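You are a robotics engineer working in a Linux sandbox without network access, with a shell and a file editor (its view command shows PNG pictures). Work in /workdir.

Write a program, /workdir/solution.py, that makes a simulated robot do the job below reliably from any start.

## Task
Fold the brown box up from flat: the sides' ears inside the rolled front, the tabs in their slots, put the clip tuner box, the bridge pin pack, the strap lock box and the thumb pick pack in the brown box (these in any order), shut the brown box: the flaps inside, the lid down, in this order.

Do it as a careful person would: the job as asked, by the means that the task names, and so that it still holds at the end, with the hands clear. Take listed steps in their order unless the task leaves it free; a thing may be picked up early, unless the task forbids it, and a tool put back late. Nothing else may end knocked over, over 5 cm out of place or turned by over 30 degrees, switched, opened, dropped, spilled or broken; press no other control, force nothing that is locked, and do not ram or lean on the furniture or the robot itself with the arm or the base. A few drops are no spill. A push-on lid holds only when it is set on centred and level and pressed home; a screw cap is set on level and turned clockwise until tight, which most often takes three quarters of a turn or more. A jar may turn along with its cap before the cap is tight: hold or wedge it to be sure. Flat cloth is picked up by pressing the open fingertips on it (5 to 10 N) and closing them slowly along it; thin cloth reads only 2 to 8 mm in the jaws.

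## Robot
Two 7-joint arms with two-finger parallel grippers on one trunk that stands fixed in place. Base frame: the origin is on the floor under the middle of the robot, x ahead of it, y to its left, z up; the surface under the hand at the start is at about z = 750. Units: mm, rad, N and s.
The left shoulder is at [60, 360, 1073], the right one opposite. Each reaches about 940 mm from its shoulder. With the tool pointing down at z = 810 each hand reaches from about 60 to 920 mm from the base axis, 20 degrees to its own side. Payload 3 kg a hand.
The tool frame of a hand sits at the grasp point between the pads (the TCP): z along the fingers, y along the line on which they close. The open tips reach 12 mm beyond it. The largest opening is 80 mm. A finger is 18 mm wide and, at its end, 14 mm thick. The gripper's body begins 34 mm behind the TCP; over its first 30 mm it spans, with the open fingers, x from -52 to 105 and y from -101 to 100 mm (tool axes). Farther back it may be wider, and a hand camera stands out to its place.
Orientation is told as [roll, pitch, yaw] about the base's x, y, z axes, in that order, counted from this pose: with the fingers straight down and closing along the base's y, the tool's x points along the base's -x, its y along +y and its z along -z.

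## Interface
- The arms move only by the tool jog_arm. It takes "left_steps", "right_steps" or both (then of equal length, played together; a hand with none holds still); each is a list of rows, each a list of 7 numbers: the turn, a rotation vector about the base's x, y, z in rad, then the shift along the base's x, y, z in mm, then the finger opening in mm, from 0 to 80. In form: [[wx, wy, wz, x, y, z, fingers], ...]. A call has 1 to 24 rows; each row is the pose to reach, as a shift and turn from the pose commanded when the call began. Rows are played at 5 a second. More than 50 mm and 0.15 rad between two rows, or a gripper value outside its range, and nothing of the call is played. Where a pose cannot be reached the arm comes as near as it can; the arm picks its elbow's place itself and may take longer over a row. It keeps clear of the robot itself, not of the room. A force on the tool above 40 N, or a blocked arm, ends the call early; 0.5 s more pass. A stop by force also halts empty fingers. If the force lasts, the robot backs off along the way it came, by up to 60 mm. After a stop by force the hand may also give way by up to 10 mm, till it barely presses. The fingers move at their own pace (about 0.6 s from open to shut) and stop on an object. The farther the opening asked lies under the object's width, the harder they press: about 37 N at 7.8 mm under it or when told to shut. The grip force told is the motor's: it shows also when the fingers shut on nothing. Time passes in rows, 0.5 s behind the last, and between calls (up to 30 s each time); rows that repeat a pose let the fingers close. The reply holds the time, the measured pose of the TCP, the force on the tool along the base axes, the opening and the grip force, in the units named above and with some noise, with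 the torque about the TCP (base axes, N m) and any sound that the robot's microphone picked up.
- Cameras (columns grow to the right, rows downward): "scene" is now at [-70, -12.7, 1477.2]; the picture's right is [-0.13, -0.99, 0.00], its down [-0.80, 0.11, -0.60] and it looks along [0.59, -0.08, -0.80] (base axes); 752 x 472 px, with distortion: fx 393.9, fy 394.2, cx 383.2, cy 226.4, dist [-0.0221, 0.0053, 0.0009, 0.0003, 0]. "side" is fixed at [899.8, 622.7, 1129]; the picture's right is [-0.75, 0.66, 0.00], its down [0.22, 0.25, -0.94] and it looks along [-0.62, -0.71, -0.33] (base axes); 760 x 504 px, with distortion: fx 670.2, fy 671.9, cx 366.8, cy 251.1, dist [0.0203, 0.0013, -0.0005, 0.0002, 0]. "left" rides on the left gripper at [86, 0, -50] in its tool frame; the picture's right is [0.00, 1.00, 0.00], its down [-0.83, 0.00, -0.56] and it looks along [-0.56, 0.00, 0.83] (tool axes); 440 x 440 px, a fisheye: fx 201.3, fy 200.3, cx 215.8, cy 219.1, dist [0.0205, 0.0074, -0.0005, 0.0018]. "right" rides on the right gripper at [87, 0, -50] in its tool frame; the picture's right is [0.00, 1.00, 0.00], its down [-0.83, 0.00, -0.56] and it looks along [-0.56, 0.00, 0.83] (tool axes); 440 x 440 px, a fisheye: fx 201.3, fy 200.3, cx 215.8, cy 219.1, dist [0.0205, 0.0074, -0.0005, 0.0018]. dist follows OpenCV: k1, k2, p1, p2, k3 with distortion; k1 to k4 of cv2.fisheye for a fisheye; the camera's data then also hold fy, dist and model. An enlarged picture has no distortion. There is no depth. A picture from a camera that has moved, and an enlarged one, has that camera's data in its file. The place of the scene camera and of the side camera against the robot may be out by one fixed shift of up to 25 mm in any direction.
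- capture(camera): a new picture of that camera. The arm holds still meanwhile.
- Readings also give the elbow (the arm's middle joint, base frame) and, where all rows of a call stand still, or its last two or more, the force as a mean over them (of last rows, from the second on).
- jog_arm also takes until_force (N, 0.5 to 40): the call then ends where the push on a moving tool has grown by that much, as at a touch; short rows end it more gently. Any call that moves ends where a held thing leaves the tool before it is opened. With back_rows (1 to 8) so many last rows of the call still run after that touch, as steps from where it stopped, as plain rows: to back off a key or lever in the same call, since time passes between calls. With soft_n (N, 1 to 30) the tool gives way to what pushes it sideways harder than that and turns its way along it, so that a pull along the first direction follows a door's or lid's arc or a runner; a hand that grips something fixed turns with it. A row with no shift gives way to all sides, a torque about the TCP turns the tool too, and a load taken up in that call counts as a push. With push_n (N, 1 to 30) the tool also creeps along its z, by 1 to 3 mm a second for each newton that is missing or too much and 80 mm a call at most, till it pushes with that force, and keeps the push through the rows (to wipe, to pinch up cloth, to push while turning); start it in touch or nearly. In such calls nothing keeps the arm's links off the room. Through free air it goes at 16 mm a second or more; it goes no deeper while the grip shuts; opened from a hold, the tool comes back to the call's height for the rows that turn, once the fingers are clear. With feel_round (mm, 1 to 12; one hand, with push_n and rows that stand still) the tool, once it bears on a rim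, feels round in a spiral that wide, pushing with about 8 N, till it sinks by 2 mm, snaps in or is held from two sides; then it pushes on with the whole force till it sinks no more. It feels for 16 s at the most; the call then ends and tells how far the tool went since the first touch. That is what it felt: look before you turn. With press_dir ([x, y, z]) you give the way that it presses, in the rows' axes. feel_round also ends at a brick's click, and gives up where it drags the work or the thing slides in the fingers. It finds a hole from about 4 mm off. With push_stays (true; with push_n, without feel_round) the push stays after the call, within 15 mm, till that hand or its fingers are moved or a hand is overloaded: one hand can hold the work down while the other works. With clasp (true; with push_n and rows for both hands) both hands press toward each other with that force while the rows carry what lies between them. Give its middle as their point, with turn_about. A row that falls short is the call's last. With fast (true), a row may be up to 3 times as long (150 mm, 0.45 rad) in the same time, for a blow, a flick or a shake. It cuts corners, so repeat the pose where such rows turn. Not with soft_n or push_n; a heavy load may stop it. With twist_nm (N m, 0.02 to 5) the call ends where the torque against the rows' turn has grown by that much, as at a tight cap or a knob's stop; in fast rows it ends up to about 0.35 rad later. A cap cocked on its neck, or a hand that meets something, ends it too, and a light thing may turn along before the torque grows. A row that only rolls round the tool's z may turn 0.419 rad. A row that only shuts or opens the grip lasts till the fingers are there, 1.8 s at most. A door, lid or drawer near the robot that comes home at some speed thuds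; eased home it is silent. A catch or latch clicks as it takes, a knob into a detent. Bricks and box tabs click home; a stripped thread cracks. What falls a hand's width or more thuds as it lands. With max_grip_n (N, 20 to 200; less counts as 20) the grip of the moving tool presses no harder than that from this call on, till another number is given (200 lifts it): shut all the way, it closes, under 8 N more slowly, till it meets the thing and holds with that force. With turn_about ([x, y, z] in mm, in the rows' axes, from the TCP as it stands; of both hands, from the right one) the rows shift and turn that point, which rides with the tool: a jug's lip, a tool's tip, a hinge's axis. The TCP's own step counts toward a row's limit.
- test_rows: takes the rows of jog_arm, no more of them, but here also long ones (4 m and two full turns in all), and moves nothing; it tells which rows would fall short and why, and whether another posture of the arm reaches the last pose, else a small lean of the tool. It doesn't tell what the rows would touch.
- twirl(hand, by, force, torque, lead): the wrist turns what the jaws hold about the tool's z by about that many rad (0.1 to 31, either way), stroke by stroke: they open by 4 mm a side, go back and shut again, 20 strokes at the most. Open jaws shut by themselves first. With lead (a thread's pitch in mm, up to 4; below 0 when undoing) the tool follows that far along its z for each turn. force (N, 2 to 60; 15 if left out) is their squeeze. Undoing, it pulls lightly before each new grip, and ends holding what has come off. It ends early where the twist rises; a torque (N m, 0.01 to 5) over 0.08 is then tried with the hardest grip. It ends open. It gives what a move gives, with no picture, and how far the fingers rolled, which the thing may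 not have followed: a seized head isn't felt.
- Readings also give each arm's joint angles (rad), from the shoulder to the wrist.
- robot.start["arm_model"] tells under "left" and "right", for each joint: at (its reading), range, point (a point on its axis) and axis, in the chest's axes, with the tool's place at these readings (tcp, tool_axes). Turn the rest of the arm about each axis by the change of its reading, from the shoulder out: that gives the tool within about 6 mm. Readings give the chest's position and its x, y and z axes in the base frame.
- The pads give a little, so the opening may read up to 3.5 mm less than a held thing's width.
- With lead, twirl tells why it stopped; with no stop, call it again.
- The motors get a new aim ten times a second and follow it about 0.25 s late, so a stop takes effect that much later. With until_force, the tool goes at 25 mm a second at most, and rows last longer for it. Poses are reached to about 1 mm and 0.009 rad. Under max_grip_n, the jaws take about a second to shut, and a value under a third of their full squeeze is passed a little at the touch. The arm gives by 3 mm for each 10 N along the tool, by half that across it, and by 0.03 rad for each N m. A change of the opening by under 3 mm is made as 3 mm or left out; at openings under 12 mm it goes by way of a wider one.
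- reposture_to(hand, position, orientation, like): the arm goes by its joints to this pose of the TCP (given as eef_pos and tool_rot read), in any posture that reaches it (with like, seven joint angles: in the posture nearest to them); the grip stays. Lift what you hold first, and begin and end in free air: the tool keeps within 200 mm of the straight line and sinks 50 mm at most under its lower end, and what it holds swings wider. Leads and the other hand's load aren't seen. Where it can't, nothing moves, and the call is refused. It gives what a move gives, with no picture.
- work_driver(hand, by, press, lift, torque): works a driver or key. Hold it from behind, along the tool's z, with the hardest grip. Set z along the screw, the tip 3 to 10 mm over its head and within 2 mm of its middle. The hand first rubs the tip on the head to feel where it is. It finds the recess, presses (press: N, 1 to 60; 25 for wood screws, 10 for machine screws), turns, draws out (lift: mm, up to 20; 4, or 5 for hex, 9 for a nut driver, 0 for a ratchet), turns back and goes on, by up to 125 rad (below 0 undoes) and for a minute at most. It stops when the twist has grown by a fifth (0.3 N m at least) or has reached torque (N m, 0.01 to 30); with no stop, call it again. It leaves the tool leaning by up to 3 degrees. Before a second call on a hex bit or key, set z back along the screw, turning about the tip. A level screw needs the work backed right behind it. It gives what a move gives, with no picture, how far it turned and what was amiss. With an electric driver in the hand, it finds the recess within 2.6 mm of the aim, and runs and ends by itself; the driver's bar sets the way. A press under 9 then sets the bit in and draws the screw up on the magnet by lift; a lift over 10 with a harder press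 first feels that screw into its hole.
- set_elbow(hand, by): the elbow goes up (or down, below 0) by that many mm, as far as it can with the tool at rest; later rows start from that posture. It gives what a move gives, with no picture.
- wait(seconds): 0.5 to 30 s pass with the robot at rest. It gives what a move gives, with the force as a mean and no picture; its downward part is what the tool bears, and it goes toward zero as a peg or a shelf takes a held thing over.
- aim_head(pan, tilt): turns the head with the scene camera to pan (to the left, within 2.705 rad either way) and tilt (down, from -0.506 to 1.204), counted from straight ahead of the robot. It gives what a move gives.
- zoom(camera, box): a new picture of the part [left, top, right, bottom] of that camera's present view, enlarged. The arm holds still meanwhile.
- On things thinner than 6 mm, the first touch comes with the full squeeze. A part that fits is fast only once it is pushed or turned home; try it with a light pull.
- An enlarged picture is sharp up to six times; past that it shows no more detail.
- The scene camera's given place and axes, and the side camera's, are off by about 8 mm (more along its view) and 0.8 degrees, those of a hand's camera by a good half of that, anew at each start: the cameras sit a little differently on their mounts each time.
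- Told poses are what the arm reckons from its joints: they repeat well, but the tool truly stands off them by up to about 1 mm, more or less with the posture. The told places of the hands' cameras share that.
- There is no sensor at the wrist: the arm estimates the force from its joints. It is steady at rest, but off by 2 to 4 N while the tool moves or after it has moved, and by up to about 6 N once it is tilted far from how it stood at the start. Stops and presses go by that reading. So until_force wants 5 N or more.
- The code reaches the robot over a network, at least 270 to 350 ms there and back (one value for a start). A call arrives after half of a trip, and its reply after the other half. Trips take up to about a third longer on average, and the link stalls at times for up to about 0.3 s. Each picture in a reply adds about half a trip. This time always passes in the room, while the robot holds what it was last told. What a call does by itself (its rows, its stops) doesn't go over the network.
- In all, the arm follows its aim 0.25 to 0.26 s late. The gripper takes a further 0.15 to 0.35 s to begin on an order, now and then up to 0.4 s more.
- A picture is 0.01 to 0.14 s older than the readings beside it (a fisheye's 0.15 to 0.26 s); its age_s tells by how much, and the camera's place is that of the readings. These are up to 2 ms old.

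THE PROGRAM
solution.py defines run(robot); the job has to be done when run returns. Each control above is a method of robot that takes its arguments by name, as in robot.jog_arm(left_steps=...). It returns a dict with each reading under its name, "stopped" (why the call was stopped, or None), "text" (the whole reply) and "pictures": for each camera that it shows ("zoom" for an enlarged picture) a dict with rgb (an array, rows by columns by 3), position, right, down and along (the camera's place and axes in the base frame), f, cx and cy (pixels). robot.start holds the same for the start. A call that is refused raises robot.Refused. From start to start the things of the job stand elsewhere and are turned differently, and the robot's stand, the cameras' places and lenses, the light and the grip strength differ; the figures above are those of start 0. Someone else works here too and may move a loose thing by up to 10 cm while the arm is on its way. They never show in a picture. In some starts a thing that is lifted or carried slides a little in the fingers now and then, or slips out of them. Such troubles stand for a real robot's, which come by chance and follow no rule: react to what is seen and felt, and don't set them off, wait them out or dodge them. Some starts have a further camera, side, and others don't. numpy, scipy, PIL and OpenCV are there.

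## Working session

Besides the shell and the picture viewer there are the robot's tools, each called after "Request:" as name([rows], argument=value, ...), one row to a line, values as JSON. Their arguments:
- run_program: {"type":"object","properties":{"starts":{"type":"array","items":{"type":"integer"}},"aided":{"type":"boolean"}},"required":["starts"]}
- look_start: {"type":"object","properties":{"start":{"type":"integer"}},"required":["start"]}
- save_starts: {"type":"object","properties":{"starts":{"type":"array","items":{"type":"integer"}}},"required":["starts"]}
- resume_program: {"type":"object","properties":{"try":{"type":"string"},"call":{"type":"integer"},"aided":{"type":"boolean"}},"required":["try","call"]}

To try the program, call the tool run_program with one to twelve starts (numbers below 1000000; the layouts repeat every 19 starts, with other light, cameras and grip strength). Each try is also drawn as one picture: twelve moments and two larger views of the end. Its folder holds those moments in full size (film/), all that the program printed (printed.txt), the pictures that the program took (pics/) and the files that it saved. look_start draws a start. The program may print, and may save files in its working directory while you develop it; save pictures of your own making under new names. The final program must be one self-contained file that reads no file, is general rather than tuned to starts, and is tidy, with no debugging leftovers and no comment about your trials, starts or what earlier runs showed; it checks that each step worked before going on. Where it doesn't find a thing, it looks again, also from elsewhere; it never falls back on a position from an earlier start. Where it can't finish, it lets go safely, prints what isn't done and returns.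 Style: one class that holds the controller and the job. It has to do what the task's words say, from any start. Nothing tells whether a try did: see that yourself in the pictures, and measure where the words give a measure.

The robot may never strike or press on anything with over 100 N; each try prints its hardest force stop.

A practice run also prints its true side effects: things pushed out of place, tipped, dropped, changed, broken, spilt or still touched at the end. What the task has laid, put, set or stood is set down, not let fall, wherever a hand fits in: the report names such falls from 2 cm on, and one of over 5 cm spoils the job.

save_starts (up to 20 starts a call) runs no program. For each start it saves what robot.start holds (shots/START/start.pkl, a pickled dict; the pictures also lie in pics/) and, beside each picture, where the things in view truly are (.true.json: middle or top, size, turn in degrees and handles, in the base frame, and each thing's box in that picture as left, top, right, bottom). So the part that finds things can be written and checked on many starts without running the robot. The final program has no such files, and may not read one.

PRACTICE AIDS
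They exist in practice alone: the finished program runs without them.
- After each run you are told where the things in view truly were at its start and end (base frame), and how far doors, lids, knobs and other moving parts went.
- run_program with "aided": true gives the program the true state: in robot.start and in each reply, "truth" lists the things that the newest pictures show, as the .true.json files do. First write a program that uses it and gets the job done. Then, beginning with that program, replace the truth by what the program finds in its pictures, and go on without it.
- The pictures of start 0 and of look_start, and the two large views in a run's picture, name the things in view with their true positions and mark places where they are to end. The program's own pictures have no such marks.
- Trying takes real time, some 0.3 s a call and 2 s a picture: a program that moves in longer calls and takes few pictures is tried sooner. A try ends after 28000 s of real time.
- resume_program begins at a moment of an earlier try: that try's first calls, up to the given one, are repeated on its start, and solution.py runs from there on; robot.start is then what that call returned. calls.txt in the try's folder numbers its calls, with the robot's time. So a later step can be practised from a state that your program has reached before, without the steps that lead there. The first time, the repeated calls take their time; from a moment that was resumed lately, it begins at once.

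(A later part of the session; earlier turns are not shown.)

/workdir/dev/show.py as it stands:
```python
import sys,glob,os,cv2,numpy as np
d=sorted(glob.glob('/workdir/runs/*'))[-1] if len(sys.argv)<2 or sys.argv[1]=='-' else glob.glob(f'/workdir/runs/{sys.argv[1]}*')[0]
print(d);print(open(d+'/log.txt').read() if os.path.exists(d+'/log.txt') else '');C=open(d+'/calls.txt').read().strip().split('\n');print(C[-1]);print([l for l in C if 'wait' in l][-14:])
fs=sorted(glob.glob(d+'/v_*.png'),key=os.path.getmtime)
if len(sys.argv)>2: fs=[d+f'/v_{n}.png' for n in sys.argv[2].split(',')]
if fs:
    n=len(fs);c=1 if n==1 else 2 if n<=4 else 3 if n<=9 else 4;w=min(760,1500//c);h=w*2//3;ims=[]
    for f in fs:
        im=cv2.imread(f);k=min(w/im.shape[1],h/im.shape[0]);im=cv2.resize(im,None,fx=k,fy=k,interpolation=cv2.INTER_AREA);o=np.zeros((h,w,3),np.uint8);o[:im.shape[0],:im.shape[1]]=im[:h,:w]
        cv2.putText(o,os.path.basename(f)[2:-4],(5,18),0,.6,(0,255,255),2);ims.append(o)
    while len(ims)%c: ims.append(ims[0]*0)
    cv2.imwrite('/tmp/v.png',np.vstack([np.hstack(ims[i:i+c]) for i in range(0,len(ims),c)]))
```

```bash
cd /workdir/fin; cat see.py dev.py show.py
```

```text
# ---------------------------------------------------------------- the model of the box

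def border(outline, step):
    """Points along an outline, each with the direction of its edge and the panel's normal."""
    corners = np.array([(x, y, HALF) for x, y in outline])
    rows = []
    for a, b in zip(corners, np.roll(corners, -1, 0)):
        length = np.linalg.norm(b - a)
        count = max(1, round(length / step))
        rows += [(a + (b - a) * (i + .5) / count, (b - a) / length, UP) for i in range(count)]
    return np.array(rows)


def polygon(outline):
    """An outline with extra corners, so that it bends with a fisheye's picture."""
    corners = np.array([(x, y, HALF) for x, y in outline])
    return np.concatenate([np.linspace(a, b, 1 + int(np.linalg.norm(b - a) / 25), endpoint=False)
                           for a, b in zip(corners, np.roll(corners, -1, 0))])


BORDERS = {name: border(panel[3], 6) for name, panel in PANELS.items()}
POLYGONS = {name: polygon(panel[3]) for name, panel in PANELS.items()}


def panel_frames(box):
    """For each panel the turn and shift that take it from flat to its place in the base frame.

    A box is a dict of x, y, yaw and the angles of the panels that are folded.
    """
    frames = {None: (rz(box['yaw']), vec(box['x'], box['y'], BENCH_Z))}
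    for name, (parent, point, axis, _) in PANELS.items():
        turn = rot(np.radians(box.get(name, 0)) * vec(*axis, 0))
        axes, shift = frames[parent]
        point = vec(*point, HALF)
        frames[name] = axes @ turn, shift + axes @ (point - turn @ point)
    return frames


def box_borders(box):
    """Places, edge directions and normals of the border points of all panels."""
    frames = panel_frames(box)
    rows = np.concatenate([points @ frames[name][0].T + (frames[name][1], (0, 0, 0), (0, 0, 0))
                           for name, points in BORDERS.items()])
    return np.moveaxis(rows, 1, 0)


def box_polygons(box):
    frames = panel_frames(box)
    return [points @ frames[name][0].T + frames[name][1] for name, points in POLYGONS.items()]


def to_base(frame, points):
    return np.asarray(points, float) @ rz(frame['yaw']).T + (frame['x'], frame['y'], BENCH_Z)


def to_frame(frame, points):
    return (np.asarray(points, float) - (frame['x'], frame['y'], BENCH_Z)) @ rz(frame['yaw'])


def rectangle(x0, x1, y0, y1, z=0):
    return vec((x0, y0, z), (x1, y0, z), (x1, y1, z), (x0, y1, z))


def good_corners(name, place, z=0):
    length, width, _ = GOODS[name][0]
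    return to_base(place, rectangle(-length / 2, length / 2, -width / 2, width / 2, z))


# ---------------------------------------------------------------- pictures

def project(view, points):
    """Pixels at which a picture shows points of the base frame."""
    x, y, z = np.moveaxis((points - view['position']) @ view['axes'], -1, 0)
    if view.get('model') == 'fisheye':
        r = np.hypot(x, y) + 1e-9
        t = np.arctan2(r, z)
        k = t * np.polyval([*view['dist'][::-1], 1], t * t) / r
        u, v = x * k, y * k
    else:
        u, v = x / np.maximum(z, 1), y / np.maximum(z, 1)
        if view.get('model') == 'radial':
            k1, k2, p1, p2, k3 = view['dist']
            r2 = np.minimum(u * u + v * v, 4)
            k = 1 + r2 * (k1 + r2 * (k2 + r2 * k3))
            u, v = (u * k + 2 * p1 * u * v + p2 * (r2 + 2 * u * u),
                    v * k + p1 * (r2 + 2 * v * v) + 2 * p2 * u * v)
    return np.stack([view['cx'] + view['f'] * u, view['cy'] + view.get('fy', view['f']) * v], -1)


def sample(image, pixels):
    values = cv2.remap(image, pixels.reshape(len(pixels), -1, 2).astype(np.float32), None, cv2.INTER_LINEAR)
    return values.reshape(pixels.shape[:-1] + image.shape[2:])


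def paint(shape, polygons):
    mask = np.zeros(shape[:2], np.uint8)
    for corners in polygons:
        cv2.fillPoly(mask, [np.clip(corners * 16, -1e5, 1e5).round().astype(np.int32)], 1, shift=4)
    return mask.astype(np.float32)


def chroma(rgb):
    """Log ratios red/green and green/blue, which shade leaves nearly unchanged."""
    logs = np.log(rgb + 3)
    return logs[..., :2] - logs[..., 1:]


def likeness(colours, colour, limit=.25):
    return np.clip(1.2 * (1 - np.linalg.norm(colours - colour, axis=-1) / limit), 0, 1).astype(np.float32)


def commonest(colours, guess, radius):
    """The middle of the cluster of colours next to the guess."""
    for limit in (radius, radius * .7, radius * .5):
        near = colours[np.linalg.norm(colours - guess, axis=1) < limit]
        if len(near) > 100:
            guess = np.median(near, 0)
    return vec(*guess)


def make_view(camera, picture, card=None):
    """A picture with its camera, and maps of where it shows board, bench or something else."""
    view = {key: picture[key] for key in ('f', 'fy', 'cx', 'cy', 'model', 'dist') if key in picture}
    rgb = cv2.GaussianBlur(picture['rgb'].astype(np.float32), (0, 0), .7)
    rows, columns = np.indices(rgb.shape[:2])
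    seen = np.ones(rgb.shape[:2], bool)
    if camera in HANDS:
        seen = ((np.hypot(columns - view['cx'], rows - view['cy']) < .475 * len(rgb))
                & (rows < view['cy'] + .65 * view['f']))
    colours, lit = chroma(rgb), seen & (rgb.max(2) > 30)
    some = colours[::2, ::2][lit[::2, ::2]]
    if card is None:
        card = commonest(some, commonest(some, WOOD, .2) + CARD_FROM_WOOD, .09)
    wood = card - CARD_FROM_WOOD
    tones = np.vstack([np.linspace(card, wood, 6), np.linspace(wood + (.05, 0), wood + GLARE_FROM_WOOD, 5)])
    gaps = np.array([np.hypot(*np.moveaxis(colours - tone, -1, 0)) for tone in tones])
    other = np.clip(gaps.min(0) / .12 - .75, 0, 1)
    view.update(camera=camera, position=vec(*picture['position']), rgb=rgb, colour=card,
                axes=np.array([picture['right'], picture['down'], picture['along']], float).T,
                card=likeness(colours, card) * lit, wood=((1 - other) * (gaps.argmin(0) > 2) * lit).astype(np.float32),
                other=(other * seen).astype(np.float32), seen=seen.astype(np.float32))
    view['light'] = np.average(rgb.mean(2), weights=view['wood'] + 1e-6)
    view['cloth'] = ((colours[..., 1] > card[1] + .5) & lit).astype(np.float32)
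    return view


def corrected(view, error):
    """The view with its camera shifted and turned in its own axes."""
    return {**view, 'position': view['position'] + view['axes'] @ error[:3],
            'axes': view['axes'] @ rot(np.radians(error[3:]))}


def board_map(view):
    """Positive where a view shows board, negative where it surely does not."""
    return np.where(view['card'] > .5, view['card'], -view['wood'] - view['other'] / 4)


def grid(frame, xs, ys, z=0):
    """Points of a level plane in the base frame; rows go along the frame's y, columns along its x."""
    x, y = np.meshgrid(xs, ys)
    return to_base(frame, np.stack([x, y, np.full(x.shape, z)], -1))


def box_mask(view, box):
    return paint(view['seen'].shape, [project(view, points) for points in box_polygons(box)])


def search_box(views, box, reach, turn, step=5):
    """The place, within reach and turn of the given one, at which the box covers most board."""
    ticks = np.arange(-reach - 380, reach + 381, step)
    ground = grid(box, ticks, ticks)
    best = -np.inf, box
    maps = [sample(board_map(view), project(view, ground)) for view in views]
    for yaw in np.arange(-turn, turn + 1, 3):
        score = 0
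        for view, board in zip(views, maps):
            shadows = [points + (points - view['position']) * ((points[:, 2:] - BENCH_Z) / (view['position'][2] - points[:, 2:]))
                       for points in box_polygons({**box, 'yaw': box['yaw'] + yaw})]
            size = 2 * (380 // step) + 1
            shape = paint((size, size), [to_frame(box, points)[:, :2] / step + size // 2 for points in shadows])
            score = score + cv2.matchTemplate(board, 2 * shape - cv2.dilate(shape, np.ones((7, 7))), cv2.TM_CCORR)
        _, top, _, (column, row) = cv2.minMaxLoc(score)
        if top > best[0]:
            x, y, _ = to_base(box, (column * step - reach, row * step - reach, 0))
            best = top, {**box, 'x': x, 'y': y, 'yaw': box['yaw'] + yaw}
    return best[1]


def likeliest(views, box, changes):
    """The box with that change by which it covers most board and least bench; earlier ones go first."""
    maps = [board_map(view) for view in views]
    scores = [sum(np.sum(box_mask(view, {**box, **change}) * board) for view, board in zip(views, maps)) - 3 * i
              for i, change in enumerate(changes)]
    return {**box, **changes[np.argmax(scores)]}


def match_edges(view, box, reach):
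    """Pairs the box's outline with edges between board and bench within reach mm of it."""
    place, along, normal = box_borders(box)
    mask, pixels = box_mask(view, box), project(view, place)
    tangent = project(view, place + along) - pixels
    across = tangent[:, ::-1] * (1, -1) / (np.linalg.norm(tangent, axis=1, keepdims=True) + 1e-9)
    ahead, behind = sample(mask, pixels + 2.5 * across), sample(mask, pixels - 2.5 * across)
    across *= np.where(ahead < behind, 1, -1)[:, None]
    face = HALF * np.sign(np.sum((project(view, place + normal) - pixels) * across, 1, keepdims=True))
    pixels = project(view, place + face * normal)
    span = np.clip(reach * view['f'] / np.linalg.norm(place - view['position'], axis=1), 1.5, 25)[:, None]
    steps = np.arange(-np.ceil(span.max()) - 3, np.ceil(span.max()) + 3.1, .5)
    lines = pixels[:, None] + steps[:, None] * across[:, None]
    drop = cv2.filter2D(sample(view['card'], lines), -1, vec(.5, 1, 1, 1, .5, 0, -.5, -1, -1, -1, -.5)[None] / 4)
    best = np.argmax(drop * (1 - .3 * np.abs(steps) / span) * (np.abs(steps) <= span), 1)
    low, peak, high = (drop[np.arange(len(best)), np.clip(best + k, 0, len(steps) - 1)] for k in (-1, 0, 1))
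    offset = steps[best] + np.clip(.25 * (high - low) / np.maximum(2 * peak - low - high, 1e-3), -.5, .5)
    edges = pixels + offset[:, None] * across
    outline = (np.minimum(ahead, behind) < .05) & (np.maximum(ahead, behind) > .9)
    plain = np.minimum(*[sample(view['card'] + view['wood'], pixels + k * across) for k in (3, -3)]) > .6
    found = np.flatnonzero(outline & (peak > .3) & (sample(view['wood'], edges + 3 * across) > .6))
    return found, face[found], edges[found], across[found], np.sum(outline & plain)


def fit_box(views, box, names, cameras=(), reaches=(14, 9, 6, 4, 3, 3)):
    """Fits the named values of the box, and corrections of the named cameras, to the views.

    Gives the box, the corrections and the share of the visible outline that agrees.
    """
    def unpack(values):
        errors = dict(zip(cameras, values[len(names):].reshape(-1, 6)))
        return ({**box, **dict(zip(names, values))}, errors,
                [corrected(view, errors.get(view['camera'], np.zeros(6))) for view in views])

    def misses(values):
        guess, _, seen = unpack(values)
        place, _, normal = box_borders(guess)
        return np.concatenate([np.sum((project(view, place[i] + face * normal[i]) - edges) * across, 1)
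                               for view, (i, face, edges, across, _) in zip(seen, matches)])

    start = values = np.concatenate([[box.get(name, 0) for name in names], np.zeros(6 * len(cameras))])
    prior = np.concatenate([np.full(len(names), 15), *[CAMERA_ERROR[name] for name in cameras]]) ** -2.
    for reach in reaches:
        guess, _, seen = unpack(values)
        matches = [match_edges(view, guess, reach) for view in seen]
        miss, step = misses(values), np.zeros(len(values))
        slopes = np.array([misses(values + unit / 10) - miss for unit in np.eye(len(values))]).T * 10
        for scale in (reach / 2, reach / 3, reach / 4, reach / 4):
            weighted = slopes.T / (2 + 2 * ((miss + slopes @ step) / scale) ** 2) ** 2
            step = -np.linalg.solve(weighted @ slopes + np.diag(prior), weighted @ miss + prior * (values - start))
        values = values + step
    agreeing = np.sum(np.abs(miss + slopes @ step) < 1.5)
    return *unpack(values)[:2], agreeing / max(60, sum(match[4] for match in matches))


def find_edge(views, box):
    """The bench's front edge: a frame on it, beside the box, with x pointing into the bench."""
    def scan(frame, yaws, xs):
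        found = []
        for yaw in yaws:
            turned = {**frame, 'yaw': frame['yaw'] + yaw}
            points, rise = grid(turned, xs, np.arange(-280, 600, 8)), 0
            for view in views:
                pixels = project(view, points)
                wood, known = sample(view['wood'], pixels), sample(view['seen'] - view['card'], pixels) > .5
                gap = round(3 / (xs[1] - xs[0])) + 1
                rise = rise + np.sum((wood[:, gap:] - wood[:, :-gap]) * known[:, gap:] * known[:, :-gap], 0)
            rise = np.convolve(rise, (1, 1, 1), 'same')
            x, y, _ = to_base(turned, ((xs[rise.argmax()] + xs[rise.argmax() + gap]) / 2, 0, 0))
            found.append((rise.max(), {**turned, 'x': x, 'y': y}))
        return max(found, key=lambda pair: pair[0])

    _, edge = scan(box, np.arange(-45, 46), np.arange(-400, 40, 4))
    return scan(edge, np.arange(-1.5, 1.6, .25), np.arange(-14, 15))


def off_colour(tints, name, palest, deepest):
    """How far colours against white are from the shades of one of the goods."""
    colour = vec(*GOODS[name][1])
    return np.linalg.norm(tints - np.clip(tints @ colour / (colour @ colour), palest, deepest)[..., None] * colour, axis=-1)


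def find_good(view, name, around, reach, step=2.5, turns=range(0, 180, 6)):
    """The best match for one of the goods lying within reach of a point: its score and its place."""
    height = GOODS[name][0][2]
    frame, half = {'x': around[0], 'y': around[1], 'yaw': 0}, round(62 / step)
    ticks = np.arange(-half - round(reach / step), half + round(reach / step) + 1) * step
    pixels = project(view, grid(frame, ticks, ticks, height))
    other, seen, rgb = (sample(view[key], pixels) for key in ('other', 'seen', 'rgb'))
    white = view['colour'] + WHITE_FROM_CARD
    other = other * np.clip(2 - off_colour(chroma(rgb) - white, name, 0, 4) / .25, 0, 1).astype(np.float32)
    other = cv2.morphologyEx(other, cv2.MORPH_CLOSE, np.ones((round(6 / step) | 1,) * 2))
    mean = cv2.blur(rgb, (round(30 / step) | 1,) * 2)[half:-half, half:-half]
    off = {key: off_colour(chroma(mean) - white, key, .55, 1.2) for key in GOODS}
    doubt = (3 * np.maximum(off[name] - .12, 0) + 5 * (off[name] - np.min([*off.values()], 0))
             + np.maximum(1.25 - mean.mean(2) / view['light'], 0))
    sight = view['position'] - to_base(frame, (0, 0, 0))
    foot = np.clip(sight[:2] * height / sight[2], -18, 18)
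    best = -np.inf, None
    for yaw in turns:
        top = (good_corners(name, {'x': 0, 'y': 0, 'yaw': yaw})[:, :2]).astype(np.float32)
        hull = cv2.convexHull(np.vstack([top, top + foot.astype(np.float32)]))[:, 0]
        shape = cv2.resize(paint((8 * half + 4,) * 2, [hull * 4 / step + 4 * half + 1.5]), None, fx=.25, fy=.25,
                           interpolation=cv2.INTER_AREA)
        ring = cv2.dilate(shape, np.ones((2 * round(7 / step) + 1,) * 2)) - shape
        rim = shape - cv2.erode(shape, np.ones((2 * round(7 / step) + 1,) * 2))
        kernel = (rim / rim.sum() + shape / shape.sum()) / 2 - ring / ring.sum()
        _, score, _, (column, row) = cv2.minMaxLoc(cv2.matchTemplate(other + (1 - seen) / 2, kernel, cv2.TM_CCORR) - doubt)
        if score > best[0]:
            best = score, {'x': around[0] + ticks[half + column], 'y': around[1] + ticks[half + row], 'yaw': yaw}
    if step > 1:
        return find_good(view, name, (best[1]['x'], best[1]['y']), 14, 1, best[1]['yaw'] + np.arange(-12, 13, 1.5))
    return best


# ================================================================ development only
import glob, pickle, time, traceback, json
cv2.setNumThreads(1)
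AB = lambda n: ''.join(w[0] if len(n.split()) > 1 else w[:2] for w in n.split())


def tname(n):
    n = n.replace('brown box ', '').replace('right ', 'far ').replace('left ', 'near ').replace('lid wing', 'wing')
    return {'front wall': 'front', 'wall top': 'top', 'inner wall': 'inner', 'back wall': 'back', 'lid flap': 'flap'}.get(n, n)


class Spy:
    def __init__(s, robot, job):
        s.r, s.job, s.start, s.Refused = robot, job, robot.start, robot.Refused

    def __getattr__(s, name):
        def call(**kw):
            try:
                r = getattr(s.r, name)(**kw)
            except s.Refused as e:
                s.job.log('  REFUSED', name, str(e)[:200]); raise
            s.job.saw(name, kw, r)
            return r
        return call


class Dev(BoxPacker):
    STOP = None; SHOTS = ()

    def __init__(s, robot):
        s.f = open('log.txt', 'w'); s.T = {}; s.fresh = set(); s.finished = []; s.hist = {}; s.now = 0; s.peak = {}; s.looks = []; s.pics = []; s.scams = {}; s.n = 0
        start = robot.start
        if 'left_eef_pos' not in start: start = robot.start = robot.wait(seconds=.5)
        super().__init__(Spy(robot, s))
        s.saw('start', {}, start)
        if start['time_s'] > .6:
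            key = (start['time_s'], *start['left_eef_pos'], *start['right_eef_pos'])
            for f in sorted(glob.glob('/workdir/runs/*/state.pkl'))[::-1]:
                try: H = pickle.load(open(f, 'rb'))
                except Exception: continue
                k = [k for k in H if np.abs(np.subtract(k, key)).max() < .6]
                if k:
                    s.__dict__.update(H[k[-1]]); s.log('resumed', f[-28:], s.finished[-1:]); s.views = [s.view(h) for h in HANDS]; break
            else: s.log('NO STATE')

    def log(s, *a):
        print(*[np.round(x, 1) if isinstance(x, (np.ndarray, float)) else x for x in a], file=s.f, flush=True)

    def saw(s, name, kw, r):
        s.now = r.get('time_s', s.now)
        for t in r.get('truth') or []:
            if r.get('pictures'): s.T[tname(t['name'])] = t; s.fresh.add(tname(t['name']))
        for c, p in (r.get('pictures') or {}).items():
            if c in HANDS: s.pics.append((c, {**p, 'rgb': cv2.imencode('.png', p['rgb'])[1]}))
            elif c != 'zoom': s.scams[c] = {**p, 'rgb': np.zeros(p['rgb'].shape[:2] + (0,))}
        for h in HANDS:
            if h + '_ft_force' in r: s.peak[h] = max(s.peak.get(h, 0), np.linalg.norm(r[h + '_ft_force']))
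        if 'right_joint angles' in r: s.q2 = min(getattr(s, 'q2', 9), r['right_joint angles'][1])
        extra = [l[:170] for l in r['text'].split('\n') if 'out of reach' in l or l.startswith('heard')]
        if name == 'set_elbow': extra.append(f"elbow {kw['hand']} {kw['by']:.0f} -> {r[kw['hand'] + '_elbow']}")
        if r.get('stopped') and not ('until_force' in kw and 'limit' not in r['stopped']): extra.append(r['stopped'][:90])
        if extra:
            where = [f.name + ':' + str(f.lineno) for f in traceback.extract_stack() if f.name not in ('call', 'saw', 'play', 'move', 'travel', 'logged', 'ease_elbows')][-1]
            s.log('  !', s.now, where, *extra)
            if s.box and not extra[0].startswith('heard'): s.hands(r)

    def hands(s, r=None):
        r = r or s.reading
        s.log('    ', *[f"{h[0]}{np.round(to_frame(s.box, r[h + '_eef_pos'])).astype(int)} w{r[h + '_width']} F{np.round(rz(-s.box['yaw']) @ r[h + '_ft_force']).astype(int)} q{np.round(r[h + '_joint angles'], 1)}" for h in HANDS])

    def shot(s, name, p=(0, 60, 50), half=300):
        c = 'side' if 'side' in s.scams else 'scene'; cam = s.scams[c]; P = to_base(s.box, p)
        u, v = project({**cam, 'axes': np.array([cam['right'], cam['down'], cam['along']]).T}, P)
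        k = half * cam['f'] / np.linalg.norm(P - cam['position']); H, W = cam['rgb'].shape[:2]
        s.fresh = set()
        try: r = s.robot.zoom(camera=c, box=[int(max(0, u - k)), int(max(0, v - k * H / W)), int(min(W, u + k)), int(min(H, v + k * H / W))])
        except s.robot.Refused: return
        s.n += 1; cv2.imwrite(f'v_{s.n:02d}{name}.jpg', r['pictures']['zoom']['rgb'][:, :, ::-1])
        b = s.T.get('brown box')
        s.log('  shot', s.n, name, *[f"{AB(n)}={s.T[n]['now']:.0f}" for n in PANELS if n in s.fresh and 'now' in s.T[n]], b and np.round(to_frame(s.box, b['centre'])), b and b['yaw'] - round(s.box['yaw']))

    def move(s, *a, **k):
        super().move(*a, **k)
        who = traceback.extract_stack()[-2].name
        if who in s.SHOTS: s.shot(who[:9]); s.hands()

    def true_box(s):
        b = s.T.get('brown box')
        if not b or 'brown box' not in s.fresh: return None
        return {'x': b['centre'][0], 'y': b['centre'][1], 'yaw': b['yaw'], **{n: s.T[n]['now'] for n in PANELS if n in s.fresh and 'now' in s.T[n]}}

    def report(s, before, expected):
        t = s.true_box(); x, y, yaw = place_in(s.edge, s.box)
        o = [f'at({x:.0f},{s.box["y"]:.0f},{yaw:.1f})']
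        if before: o.append('moved(%.0f,%.0f,%.1f)' % place_in(before, s.box))
        if t: o.append('err(%.1f,%.1f,%.1f)' % place_in(t, s.box))
        o += [f"{AB(n)}={s.box.get(n, 0):.0f}" + (f"/{t[n]:.0f}" if t and n in t else '') for n in PANELS if n in expected or t and n in t and abs(t[n] - s.box.get(n, 0)) > 9]
        s.log('  look', s.now, *o, f'q{LAST[0]:.2f}', 'F%.0f,%.0f' % (s.peak[LEFT], s.peak[RIGHT]), f'q2={s.q2:.2f}' * (s.q2 < -1.4)); s.q2 = 9; s.peak = {h: 0 for h in HANDS}

    def look(s, expected):
        s.fresh = set(); before = dict(s.box)
        try: super().look(expected)
        finally:
            s.looks.append(dict(pics=s.pics[-2:], before=before, expected=expected, truth=s.true_box(), T=dict(s.T), errors=s.errors, card=s.card, box=dict(s.box))); s.pics = []
            pickle.dump(s.looks, open('looks.pkl', 'wb')); s.report(before, expected)

    def spot(s, name, views, around=None, reach=300):
        old = s.goods.get(name); ok = super().spot(name, views, around, reach); t = s.T.get(name); g = s.goods.get(name)
        e = t and g and (*place_in({'x': t['centre'][0], 'y': t['centre'][1], 'yaw': 0}, g)[:2], (g['yaw'] - t['yaw'] + 90) % 180 - 90)
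        if around is not None or not ok and not old or ok and old and np.hypot(*place_in(old, g)[:2]) > 15 or e and name in s.fresh and np.hypot(*e[:2]) > 8:
            s.log('  spot', AB(name), ok, reach, f'{BEST[0]:.2f}', g and 'at(%.0f,%.0f,%.0f)' % place_in(s.box, g), e and 'err(%.1f,%.1f,%.1f)' % e, '' if name in s.fresh else 'stale')
        BEST[0] = 0
        return ok

    def carry(s, name, grip, target, floor=0):
        if not floor: s.log('  park', AB(name), 'from(%.0f,%.0f,%.0f)' % place_in(s.box, grip), 'to(%.0f,%.0f,%.0f)' % place_in(s.box, target), 'lean%.0f' % grip['lean'])
        return super().carry(name, grip, target, floor)

    def push_sideways(s):
        s.log('  contacts', *s.contacts().values()); super().push_sideways()

    def survey(s):
        if s.work: return
        super().survey(); s.report(None, {})
        s.log('  edge', np.array(place_in({'x': 0, 'y': 0, 'yaw': s.edge['yaw']}, s.edge)[0]), float(s.edge['yaw']), 'work(%.0f,%.0f)' % (s.work['x'], s.work['y']), len(s.goods))
        s.mark('survey')

    def mark(s, what):
        s.finished.append(what); l = s.reading = s.robot.wait(seconds=.5)
        s.hist[(l['time_s'], *l['left_eef_pos'], *l['right_eef_pos'])] = pickle.loads(pickle.dumps({k: getattr(s, k) for k in ('aims', 'errors', 'box', 'edge', 'work', 'card', 'goods', 'clicks', 'bumps', 'posture', 'finished', 'T', 'scams')}))
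        pickle.dump(s.hist, open('state.pkl', 'wb')); s.log('MARK', l['time_s'], what)

    def achieve(s, what, done, step, expected=None, attempts=3):
        key = what + ' ' + ','.join(map(str, (expected or {}).values()))
        if 'clear' in what: key = None
        if key in s.finished or 'roll' in what and s.clicks: return
        def logged():
            try: step()
            except RuntimeError as e:
                s.log('  TROUBLE', str(e)[:80]); s.hands(); s.shot('trouble'); raise
        super().achieve(what, done, logged, expected, attempts)
        if key: s.mark(key)
        if s.STOP and s.STOP in what: raise SystemExit


LAST, BEST, _fit, _good = [0], [0], fit_box, find_good
def fit_box(*a, **k):
    r = _fit(*a, **k); LAST[0] = r[2]; return r
def find_good(*a, **k):
    r = _good(*a, **k); BEST[0] = max(BEST[0], r[0]); return r


def run(robot):
    job = Dev(robot)
    try: job.run()
    except SystemExit: pass
    except Exception: job.log(traceback.format_exc())
    if job.box: job.shot('end')
    job.log('END', job.now, round(time.process_time()))

"""show.py RUN [start ...] [-t N] [-p pattern]: logs of a batch; montage of shots in /tmp/v.png"""
import sys,glob,os,re,cv2,numpy as np
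a=sys.argv[1:];opt={}
for k in('-t','-p','-g'):
    if k in a: i=a.index(k);opt[k]=a[i+1];del a[i:i+2]
run=a[0] if a and a[0]!='-' else sorted(glob.glob('/workdir/runs/*'))[-1].split('/')[-1][:3]
ds=sorted(glob.glob(f'/workdir/runs/{int(run):03d}_*'),key=lambda d:int(d.split('start')[-1]))
if a[1:]: ds=[d for d in ds if d.split('start')[-1] in a[1:]]
fs=[]
for d in ds:
    C={}
    if os.path.exists(d+'/calls.txt'): C={l.split()[1]:l.split()[0] for l in open(d+'/calls.txt') if ' wait' in l}
    L=open(d+'/log.txt').read().rstrip().split('\n') if os.path.exists(d+'/log.txt') else []
    o=[]
    for l in L:
        if l.startswith('MARK'):
            t=l.split()[1];m=f" #{C.get(t,'?')} "+' '.join(l.split()[2:])[:22].replace('fold the ','')
            if o and o[-1].startswith('  look'): o[-1]+=m;continue
            l='MARK'+m
        o.append(l)
    if '-g' in opt: o=[l for l in o if re.search(opt['-g'],l)]
    print('==',d.split('/')[-1]);print('\n'.join(l.replace('  look ',' ') for l in o[-int(opt.get('-t',999)):]))
    fs+=[f for f in sorted(glob.glob(d+'/v_*.jpg')) if re.search(opt.get('-p','.'),os.path.basename(f))]
if fs:
    fs=fs[:20];n=len(fs);c=1 if n==1 else 2 if n<=4 else 3 if n<=9 else 4;w=min(700,1400//c);h=w*2//3;ims=[]
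    for f in fs:
        im=cv2.imread(f);k=min(w/im.shape[1],h/im.shape[0]);im=cv2.resize(im,None,fx=k,fy=k,interpolation=cv2.INTER_AREA);o=np.zeros((h,w,3),np.uint8);o[:im.shape[0],:im.shape[1]]=im[:h,:w]
        cv2.putText(o,f.split('start')[-1][:-4].replace('/v_',' '),(5,18),0,.55,(0,255,255),2);ims.append(o)
    while len(ims)%c: ims.append(ims[0]*0)
    cv2.imwrite('/tmp/v.png',np.vstack([np.hstack(ims[i:i+c]) for i in range(0,len(ims),c)]))
```

```bash
cd /workdir/runs; ls | tail -15; ls 081_start15; head -40 081_start15/calls.txt | cut -c1-220; cat 081_start15/printed.txt | head
```

```text
080_start4
080_start7
080_start9
081_start0
081_start11
081_start12
081_start14
081_start15
081_start18
081_start3
081_start7
081_start8
081_start9
082_start8
083_start8
calls.txt
film
film.png
log.txt
looks.pkl
pics
printed.txt
solution.py
state.pkl
v_01trouble.jpg
v_02trouble.jpg
v_03trouble.jpg
v_04trouble.jpg
v_05trouble.jpg
v_06trouble.jpg
v_07end.jpg
1 0.4 s capture
2 4.1 s jog_arm
3 4.4 s capture
4 5.0 s capture
5 9.5 s jog_arm
6 11.9 s jog_arm
7 15.7 s reposture_to
8 19.5 s reposture_to
9 19.8 s capture
10 20.5 s capture
11 27.1 s wait
12 41.7 s jog_arm
13 42.0 s capture
14 44.4 s jog_arm
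15 46.4 s jog_arm
16 48.1 s jog_arm
17 49.3 s jog_arm
18 51.2 s jog_arm
19 54.9 s jog_arm
20 56.9 s jog_arm
21 57.9 s jog_arm
22 60.3 s jog_arm
23 61.3 s reposture_to
24 62.4 s reposture_to
25 62.7 s capture
26 63.3 s capture
27 69.9 s jog_arm
28 72.5 s jog_arm
29 73.9 s jog_arm
30 74.2 s zoom
31 76.0 s jog_arm
32 77.8 s jog_arm
33 79.6 s jog_arm
34 81.7 s jog_arm
35 82.7 s reposture_to
36 83.8 s reposture_to
37 84.1 s capture
38 84.8 s capture
39 92.3 s jog_arm
40 94.9 s jog_arm
Trouble while trying to bring the blank to the bench's edge: stopped in row 4 (left hand): the force on the tool passed its limit at 40 N (the readings are from after the stop); the commanded pose is now the measured one
Trouble while trying to bring the blank to the bench's edge: stopped in row 5 (left hand): the force on the tool passed its limit at 40 N (the readings are from after the stop); the commanded pose is now the measured one
Trouble while trying to bring the blank to the bench's edge: stopped in row 4 (left hand): the force on the tool passed its limit at 40 N (the readings are from after the stop); the commanded pose is now the measured one
Trouble while trying to bring the blank to the bench's edge: stopped in row 4 (left hand): the force on the tool passed its limit at 40 N (the readings are from after the stop); the commanded pose is now the measured one
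Trouble while trying to bring the blank to the bench's edge: stopped in row 4 (left hand): the force on the tool passed its limit at 40 N (the readings are from after the stop); the commanded pose is now the measured one
Trouble while trying to bring the blank to the bench's edge: stopped in row 4 (left hand): the force on the tool passed its limit at 40 N (the readings are from after the stop); the commanded pose is now the measured one
Not done: folding the box up, packing the goods, shutting the box (could not bring the blank to the bench's edge).
```

```bash
cd /workdir/fin; python3 show.py 81 9 8 | cut -c1-230
```

```text
== 081_start8
 20.7 at(120,-165,6.2) err(0.5,0.0,0.4) q0.96 F5,2 
  edge 365.1 0.1 work(465,-107) 4
MARK #11 survey
 49.0 at(114,-107,6.3) moved(-0,-2,0.0) err(-0.1,-0.4,0.4) q0.95 F4,8 
  contacts (71.3, 336) (80.8, -162)
 70.7 at(91,-106,0.3) moved(1,3,0.3) err(0.8,0.8,0.4) q0.94 F7,5  #34 bring the blank to the
 95.9 at(94,-106,0.1) moved(2,-0,-0.2) err(0.1,0.5,0.2) ns=34 q0.97 F21,4  #46 near side 44 #47 push the blank back
 123.7 at(95,-107,0.4) moved(2,-1,0.3) err(0.6,-0.4,0.6) fs=15/16 q0.86 F16,5  #60 far side 16
 148.9 at(94,-107,0.6) moved(-1,1,0.1) err(0.7,0.1,-0.3) fs=49/48 q0.94 F5,19  #73 far side 50
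 176.8 at(98,-108,1.3) moved(4,-1,0.7) err(0.7,0.4,0.4) fw=18/17 q0.94 F21,3  #86 far wing 18
 205.3 at(98,-107,1.4) moved(-0,0,0.1) err(0.5,0.8,0.6) nw=19/16 q0.93 F27,6  #99 near wing 18
 246.4 at(103,-107,2.3) moved(5,-0,0.8) err(0.5,-0.2,0.4) fw=89/87 nw=85/86 q0.85 F21,19  #117 near wing and
 287.1 at(107,-108,3.3) moved(4,-1,1.0) err(0.2,-0.1,0.4) fs=81/81 ns=78 q0.79 F18,23  #136 near side and
 317.0 at(107,-108,3.5) moved(1,-0,0.2) err(0.8,-0.2,0.6) ffe=84/79 nfe=83/82 q0.84 F19,5  #148 near front ea
 348.1 at(108,-108,3.6) moved(1,-0,0.2) err(1.3,-0.3,-0.3) fr=17/17 q0.87 F4,26  #163 front 18
  ! 380.0 latch:1206 stopped in row 6 (right hand): the held thing left the tool; the commanded pose is now the
     l[ 68 133 117] w29.5 F[0 0 0] q[-0.7  1.   1.2  2.2 -1.1  0.7 -0.3] r[  0 -72  29] w27.4 F[ 2 -1  0] q[-1.5 -0.9  2.1  2.4  1.3  0.8 -0.5]
 411.9 at(111,-201,32.0) moved(-3,-109,28.4) err(-0.0,-21.7,1.1) fr=75/51 to=80/48 in=84/63 fs=84/83 ffe=83/82 ns=82/82 nfe=83/83 q0.61 F4,11 
  ! 425.6 roll_front:1195 stopped in row 12 (right hand): the force on the tool passed its limit at 48 N (the readin
     l[70 45 38] w2.5 F[0 2 0] q[-0.   1.   0.8  1.9 -1.3  0.5  0.6] r[  1 -77  60] w43.9 F[ 1 -1  7] q[-1.8 -0.8  2.   2.3  1.2  1.  -1.2]
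  TROUBLE stopped in row 12 (right hand): the force on the tool passed its limit at 48 N (
     l[70 45 38] w2.5 F[0 2 0] q[-0.   1.   0.8  1.9 -1.3  0.5  0.6] r[  1 -77  60] w43.9 F[ 1 -1  7] q[-1.8 -0.8  2.   2.3  1.2  1.  -1.2]
  shot 1 trouble fr=59 to=45 in=76 ba=2 fs=90 ffe=88 fbe=-25 ns=90 nfe=91 nbe=-25 [ 1. 21.  1.] 0.0
 437.9 at(102,-188,31.8) moved(-0,15,-0.2) err(-1.6,-6.1,-0.1) fr=54/51 to=82/45 in=78/64 fs=83/82 ffe=84/81 ns=85/81 nfe=84/82 q0.74 F4,7 
  ! 449.2 roll_front:1195 stopped in row 12 (right hand): the force on the tool passed its limit at 44 N (the readin
     l[70 47 38] w2.5 F[-1  4  0] q[ 0.   0.9  0.8  1.9 -1.3  0.4  0.6] r[  2 -87  66] w43.9 F[ 3 -4  6] q[-1.9 -0.7  2.1  2.4  1.1  0.9 -1.2]
  TROUBLE stopped in row 12 (right hand): the force on the tool passed its limit at 44 N (
     l[70 47 38] w2.5 F[-1  4  0] q[ 0.   0.9  0.8  1.9 -1.3  0.4  0.6] r[  2 -87  66] w43.9 F[ 3 -4  6] q[-1.9 -0.7  2.1  2.4  1.1  0.9 -1.2]
  shot 2 trouble fr=56 to=79 in=33 ba=2 fs=90 ffe=88 fbe=-24 ns=86 nfe=92 nbe=-25 [ 1. 10.  2.] 0.0
 461.6 at(100,-186,31.7) moved(-0,3,-0.1) err(-1.6,-8.2,-0.2) fr=56/51 to=80/53 in=84/36 fs=82/81 ffe=84/80 ns=80/81 nfe=84/82 q0.78 F4,8 
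  ! 474.9 roll_front:1198 left hand out of reach, approached as far as the arm can: row 4 (row 4: the arm would meet the other arm; short by 14.0 mm and 0.0 rad)
     l[69 45 68] w29.5 F[ 1 -1 -2] q[-0.   0.8  0.8  2.  -1.2  0.4  0.6] r[ -1 -73  43] w43.9 F[1 0 1] q[-1.7 -0.8  2.1  2.4  1.3  0.8 -1.2]
  TROUBLE out of reach
     l[69 45 68] w29.5 F[ 1 -1 -2] q[-0.   0.8  0.8  2.  -1.2  0.4  0.6] r[ -1 -73  43] w43.9 F[1 0 1] q[-1.7 -0.8  2.1  2.4  1.3  0.8 -1.2]
  shot 3 trouble fr=83 to=64 in=66 ba=2 fs=90 ffe=89 fbe=-24 ns=90 nfe=89 nbe=-25 [-0.  7.  1.] 0.0
 485.3 at(101,-188,32.0) moved(-1,-3,0.4) err(-1.2,-9.1,0.2) fr=57/51 to=82/53 in=84/36 fs=82/81 ffe=84/80 ns=85/81 nfe=84/82 q0.64 F4,3 
  shot 4 end fr=51 to=53 in=36 fs=81 fw=87 ffe=80 fbe=-24 ns=81 nfe=82 [1. 9. 1.] 0.0
END 497.2 61
== 081_start9
 18.7 at(136,-53,-10.5) err(1.0,0.2,0.4) q0.97 F2,3 
  edge 467.1 -0.1 work(567,-49) 4
MARK #11 survey
  contacts (71.3, 336) (80.8, -162)
 53.0 at(94,-54,-0.1) moved(4,-5,-0.1) err(1.0,0.4,-0.2) q0.96 F6,6 q2=-1.40 #24 bring the blank to the
 76.3 at(98,-54,0.1) moved(4,-1,0.1) err(1.0,0.8,-0.1) ns=44 q0.98 F20,6 q2=-1.41 #34 near side 44 #35 push the blank back
 101.4 at(100,-53,-0.1) moved(1,1,-0.1) err(1.5,0.7,-0.2) fs=16/16 q0.82 F17,7 q2=-1.45 #46 far side 16
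 124.2 at(99,-54,0.0) moved(-1,-1,0.1) err(0.9,-0.1,-0.1) fs=49/48 q0.97 F6,19  #57 far side 50
 149.1 at(102,-55,0.7) moved(3,-1,0.7) err(1.3,0.7,-0.4) fw=18/18 q0.96 F18,5 q2=-1.43 #68 far wing 18
 173.8 at(100,-56,0.2) moved(-2,-1,-0.5) err(1.1,0.9,0.1) nw=13/13 q0.97 F29,5 q2=-1.45 #79 near wing 18
 212.1 at(112,-55,1.6) moved(12,2,1.3) err(0.7,0.5,-0.6) fw=89/88 nw=84/83 q0.96 F20,18 q2=-1.42 #96 near wing and
 252.5 at(114,-55,2.4) moved(2,-0,0.8) err(1.0,0.3,0.2) fs=80/80 ns=80 q0.75 F19,20  #114 near side and
 282.5 at(115,-55,2.4) moved(1,-0,0.0) err(1.6,0.1,0.3) ffe=83/79 nfe=83/83 q0.85 F21,3  #126 near front ea
  ! 298.2 tilt_over_front:1169 stopped in row 6 (right hand): the force on the tool passed its limit at 40 N (the reading
     l[ 65 233 160] w0.0 F[ 1  0 -1] q[-0.8  1.   1.3  2.  -1.   1.1 -0.6] r[   1 -127   18] w39.8 F[0 1 1] q[-2.  -0.9  2.3  2.1  1.4  0.9 -2.3]
  TROUBLE stopped in row 6 (right hand): the force on the tool passed its limit at 40 N (t
     l[ 65 233 160] w0.0 F[ 1  0 -1] q[-0.8  1.   1.3  2.  -1.   1.1 -0.6] r[   1 -127   18] w39.8 F[0 1 1] q[-2.  -0.9  2.3  2.1  1.4  0.9 -2.3]
  shot 1 trouble fr=-0 to=1 in=0 li=-2 fs=79 fw=88 ffe=79 fbe=-24 ns=80 nfe=83 [0. 1. 1.] 1.0
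 307.5 at(117,-55,2.7) moved(2,0,0.3) err(1.6,-0.7,-0.4) fr=3/-0 q0.80 F4,24 
 337.9 at(118,-55,2.6) moved(2,-0,-0.1) err(1.4,-1.0,-0.6) fr=19/17 q0.84 F3,23  #153 front 18
  ! 365.8 latch:1206 stopped in row 6 (right hand): the held thing left the tool; the commanded pose is now the
     l[ 69 134 118] w29.7 F[1 1 0] q[-0.7  1.2  1.2  1.9 -1.1  0.9 -0.6] r[  0 -71  28] w27.2 F[-2  0  1] q[-1.7 -1.   2.1  2.   1.2  0.9 -0.3]
  ! 376.2 latch:1214 heard: click, click
 391.7 at(120,-22,2.5) moved(3,16,-0.1) err(1.9,0.2,0.3) fr=90/89 to=90/85 in=90/94 fs=90/89 ffe=90/90 ns=90 nfe=90/90 q0.82 F4,10  #177 roll the front in 90,9
 424.5 at(120,-22,2.8) moved(0,-0,0.4) err(2.1,-0.3,-0.3) fbe=84 nbe=85 q0.93 F3,2  #192 near back ear
 462.6 at(95,-62,-0.0) moved(-5,-4,-0.0) err(2.0,-3.6,-0.1) fl=63/62 q0.88 F3,2 q2=-1.44 #210 flap 62
  spot ctb True 130 0.88 at(0,-314,129) err(0.5,3.0,0.0) 
  spot ctb True 80 0.83 at(-21,-35,0) err(2.0,-1.1,0.0) 
 490.0 at(95,-63,0.3) moved(-0,-2,0.3) err(2.6,-2.4,0.1) q0.91 F2,2  #227 pack the clip tuner bo
  spot bpp True 130 0.78 at(15,428,106) err(-0.4,-0.5,6.5) 
  spot ctb True 80 0.77 at(-21,-33,-0) err(2.1,-1.9,0.0) 
  spot bpp True 80 0.81 at(39,-26,82) err(2.1,-1.4,-2.5) 
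 518.8 at(95,-64,0.2) moved(0,-0,-0.0) err(1.8,-2.6,0.1) q0.94 F2,2  #243 pack the bridge pin pa
  spot tpp True 130 0.80 at(134,417,16) err(1.1,-0.0,0.5) 
  TROUBLE the thumb pick pack is not between the fingers
     l[134 418  20] w0.0 F[2 1 1] q[-0.9  1.2  1.1  1.8 -1.2  1.  -0.6] r[  40 -279  192] w80.1 F[0 0 1] q[-1.8 -0.9  1.7  2.1  1.   1.2 -2.2]
  shot 2 trouble fl=62 fw=88 [-2.  3.  1.] 0.0
 538.9 at(95,-63,0.1) moved(-0,0,-0.1) err(1.7,-2.2,0.0) q0.93 F3,2 
  spot tpp True 130 0.78 at(131,513,10) err(1.9,-2.8,-0.5) 
  TROUBLE the thumb pick pack slipped out
     l[-32  37  32] w0.0 F[2 0 1] q[-0.2  1.   1.   1.9 -1.1  0.9  1.4] r[  39 -281  192] w80.1 F[-1  1  0] q[-1.8 -0.9  1.7  2.2  1.   1.2 -2.2]
  shot 3 trouble fr=89 to=85 in=94 ba=2 fs=89 ffe=90 fbe=90 ns=89 nfe=90 nbe=93 [-2. -1.  1.] 0.0
 570.0 at(95,-65,0.3) moved(1,-2,0.2) err(2.4,-0.9,0.2) q0.95 F3,2 
  spot tpp False 300 0.45 None None 
  spot tpp True 130 0.63 at(-33,36,91) err(0.9,-0.3,1.5) 
  spot ctb True 80 0.69 at(-25,-34,-0) err(-0.1,-1.4,-1.0) 
  spot bpp True 80 0.74 at(36,-27,82) err(0.4,-0.9,-2.5) 
  spot tpp True 80 0.79 at(-36,36,90) err(0.4,0.1,0.0) 
 608.6 at(94,-65,0.8) moved(-1,-0,0.4) err(2.1,-2.3,-0.4) q0.87 F2,28  #297 pack the thumb pick pa
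  spot slb True 130 0.84 at(141,-323,64) err(0.5,0.0,-0.5) 
  spot ctb True 80 0.70 at(-24,-33,1) err(-0.4,-0.7,0.5) 
  spot bpp True 80 0.72 at(38,-30,85) err(1.6,-0.2,-2.5) 
  spot tpp True 80 0.82 at(-35,37,91) err(0.1,0.8,1.5) 
  spot slb True 80 0.77 at(27,43,2) err(3.1,1.8,2.0) 
 635.5 at(94,-65,0.8) moved(0,0,0.0) err(2.4,-1.9,-0.3) q0.98 F3,2  #313 pack the strap lock bo
 674.3 at(97,-63,1.0) moved(2,2,0.2) err(1.9,0.1,-0.1) ba=11 li=23/-0 q0.96 F6,8  #329 raise the lid 32,6
  ! 696.3 close_lid:1403 stopped in row 6 (left hand): the force on the tool passed its limit at 49 N (the readings
     l[ 4 66 94] w79.5 F[1 0 3] q[-0.7  1.2  1.2  2.  -1.2  0.6  1.1] r[   1 -183   80] w0.0 F[1 0 0] q[ 2.  -1.  -1.9  2.3 -1.1  0.8 -0.8]
  TROUBLE stopped in row 6 (left hand): the force on the tool passed its limit at 49 N (th
     l[ 4 66 94] w79.5 F[1 0 3] q[-0.7  1.2  1.2  2.  -1.2  0.6  1.1] r[   1 -183   80] w0.0 F[1 0 0] q[ 2.  -1.  -1.9  2.3 -1.1  0.8 -0.8]
  shot 4 trouble fr=90 to=85 in=94 ba=91 li=39 fw=87 ffe=90 fbe=94 nfe=90 nbe=94 [  3. -28.   1.] -1.0
 704.3 at(102,-97,1.4) moved(4,-34,0.4) err(1.8,0.1,0.3) ba=39 li=29/18 fl=36/64 q0.74 F3,2 
  ! 725.3 close_lid:1403 stopped in row 6 (left hand): the force on the tool passed its limit at 53 N (the readings
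     l[ 4 66 93] w80.1 F[1 0 1] q[-0.5  1.2  1.1  2.  -1.1  0.5  1.1] r[   0 -183   81] w0.0 F[ 0 -1 -1] q[ 1.9 -1.  -1.9  2.3 -1.   0.8 -0.9]
  TROUBLE stopped in row 6 (left hand): the force on the tool passed its limit at 53 N (th
     l[ 4 66 93] w80.1 F[1 0 1] q[-0.5  1.2  1.1  2.  -1.1  0.5  1.1] r[   0 -183   81] w0.0 F[ 0 -1 -1] q[ 1.9 -1.  -1.9  2.3 -1.   0.8 -0.9]
  shot 5 trouble fr=90 to=85 in=94 ba=91 li=39 fw=87 ffe=90 fbe=94 nfe=90 nbe=94 [ -0. -29.   1.] 1.0
 733.5 at(103,-141,2.1) moved(0,-45,0.7) err(1.1,0.6,1.0) ba=41 li=31/19 fl=36/64 q0.78 F4,3 
  ! 749.5 close_lid:1400 stopped in row 5 (left hand): the force on the tool passed its limit at 52 N (the readings
     l[  3  95 126] w79.8 F[5 5 2] q[-0.6  1.2  1.2  2.  -1.   0.4  1.1] r[ 70 -63  40] w2.8 F[-2 -4  3] q[ 2.2 -1.3 -2.   2.  -1.   0.7 -1. ]
  TROUBLE stopped in row 5 (left hand): the force on the tool passed its limit at 52 N (th
     l[  3  95 126] w79.8 F[5 5 2] q[-0.6  1.2  1.2  2.  -1.   0.4  1.1] r[ 70 -63  40] w2.8 F[-2 -4  3] q[ 2.2 -1.3 -2.   2.  -1.   0.7 -1. ]
  shot 6 trouble fr=90 to=85 in=94 ba=58 li=64 fs=89 fw=86 ffe=90 fbe=100 nw=71 [-0. -4.  1.] 1.0
 759.5 at(105,-145,3.0) moved(2,-3,0.9) err(2.1,0.2,-0.1) ba=27 li=48/42 fl=36/63 q0.77 F7,5 
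  ! 774.9 close_lid:1400 stopped in row 5 (left hand): the force on the tool passed its limit at 48 N (the readings
     l[  3  97 126] w79.8 F[1 2 5] q[-0.5  1.1  1.1  2.  -1.   0.4  1.1] r[ 70 -62  41] w2.8 F[-1 -4  3] q[ 2.2 -1.3 -2.   2.  -0.9  0.7 -1.1]
  TROUBLE stopped in row 5 (left hand): the force on the tool passed its limit at 48 N (th
     l[  3  97 126] w79.8 F[1 2 5] q[-0.5  1.1  1.1  2.  -1.   0.4  1.1] r[ 70 -62  41] w2.8 F[-1 -4  3] q[ 2.2 -1.3 -2.   2.  -0.9  0.7 -1.1]
  shot 7 trouble fr=90 to=85 in=94 ba=60 li=64 fs=90 fw=87 ffe=90 fbe=96 nw=70 [-0. -2.  1.] 1.0
 785.2 at(107,-141,6.4) moved(2,4,3.4) err(1.9,6.0,2.3) ba=47 li=47/42 fl=47/63 q0.76 F11,7 
  shot 8 end fr=90 to=85 in=94 li=42 fl=63 fs=90 fw=87 ffe=90 nfe=90 [-2. -6.  1.] -2.0
END 795.4 76
```

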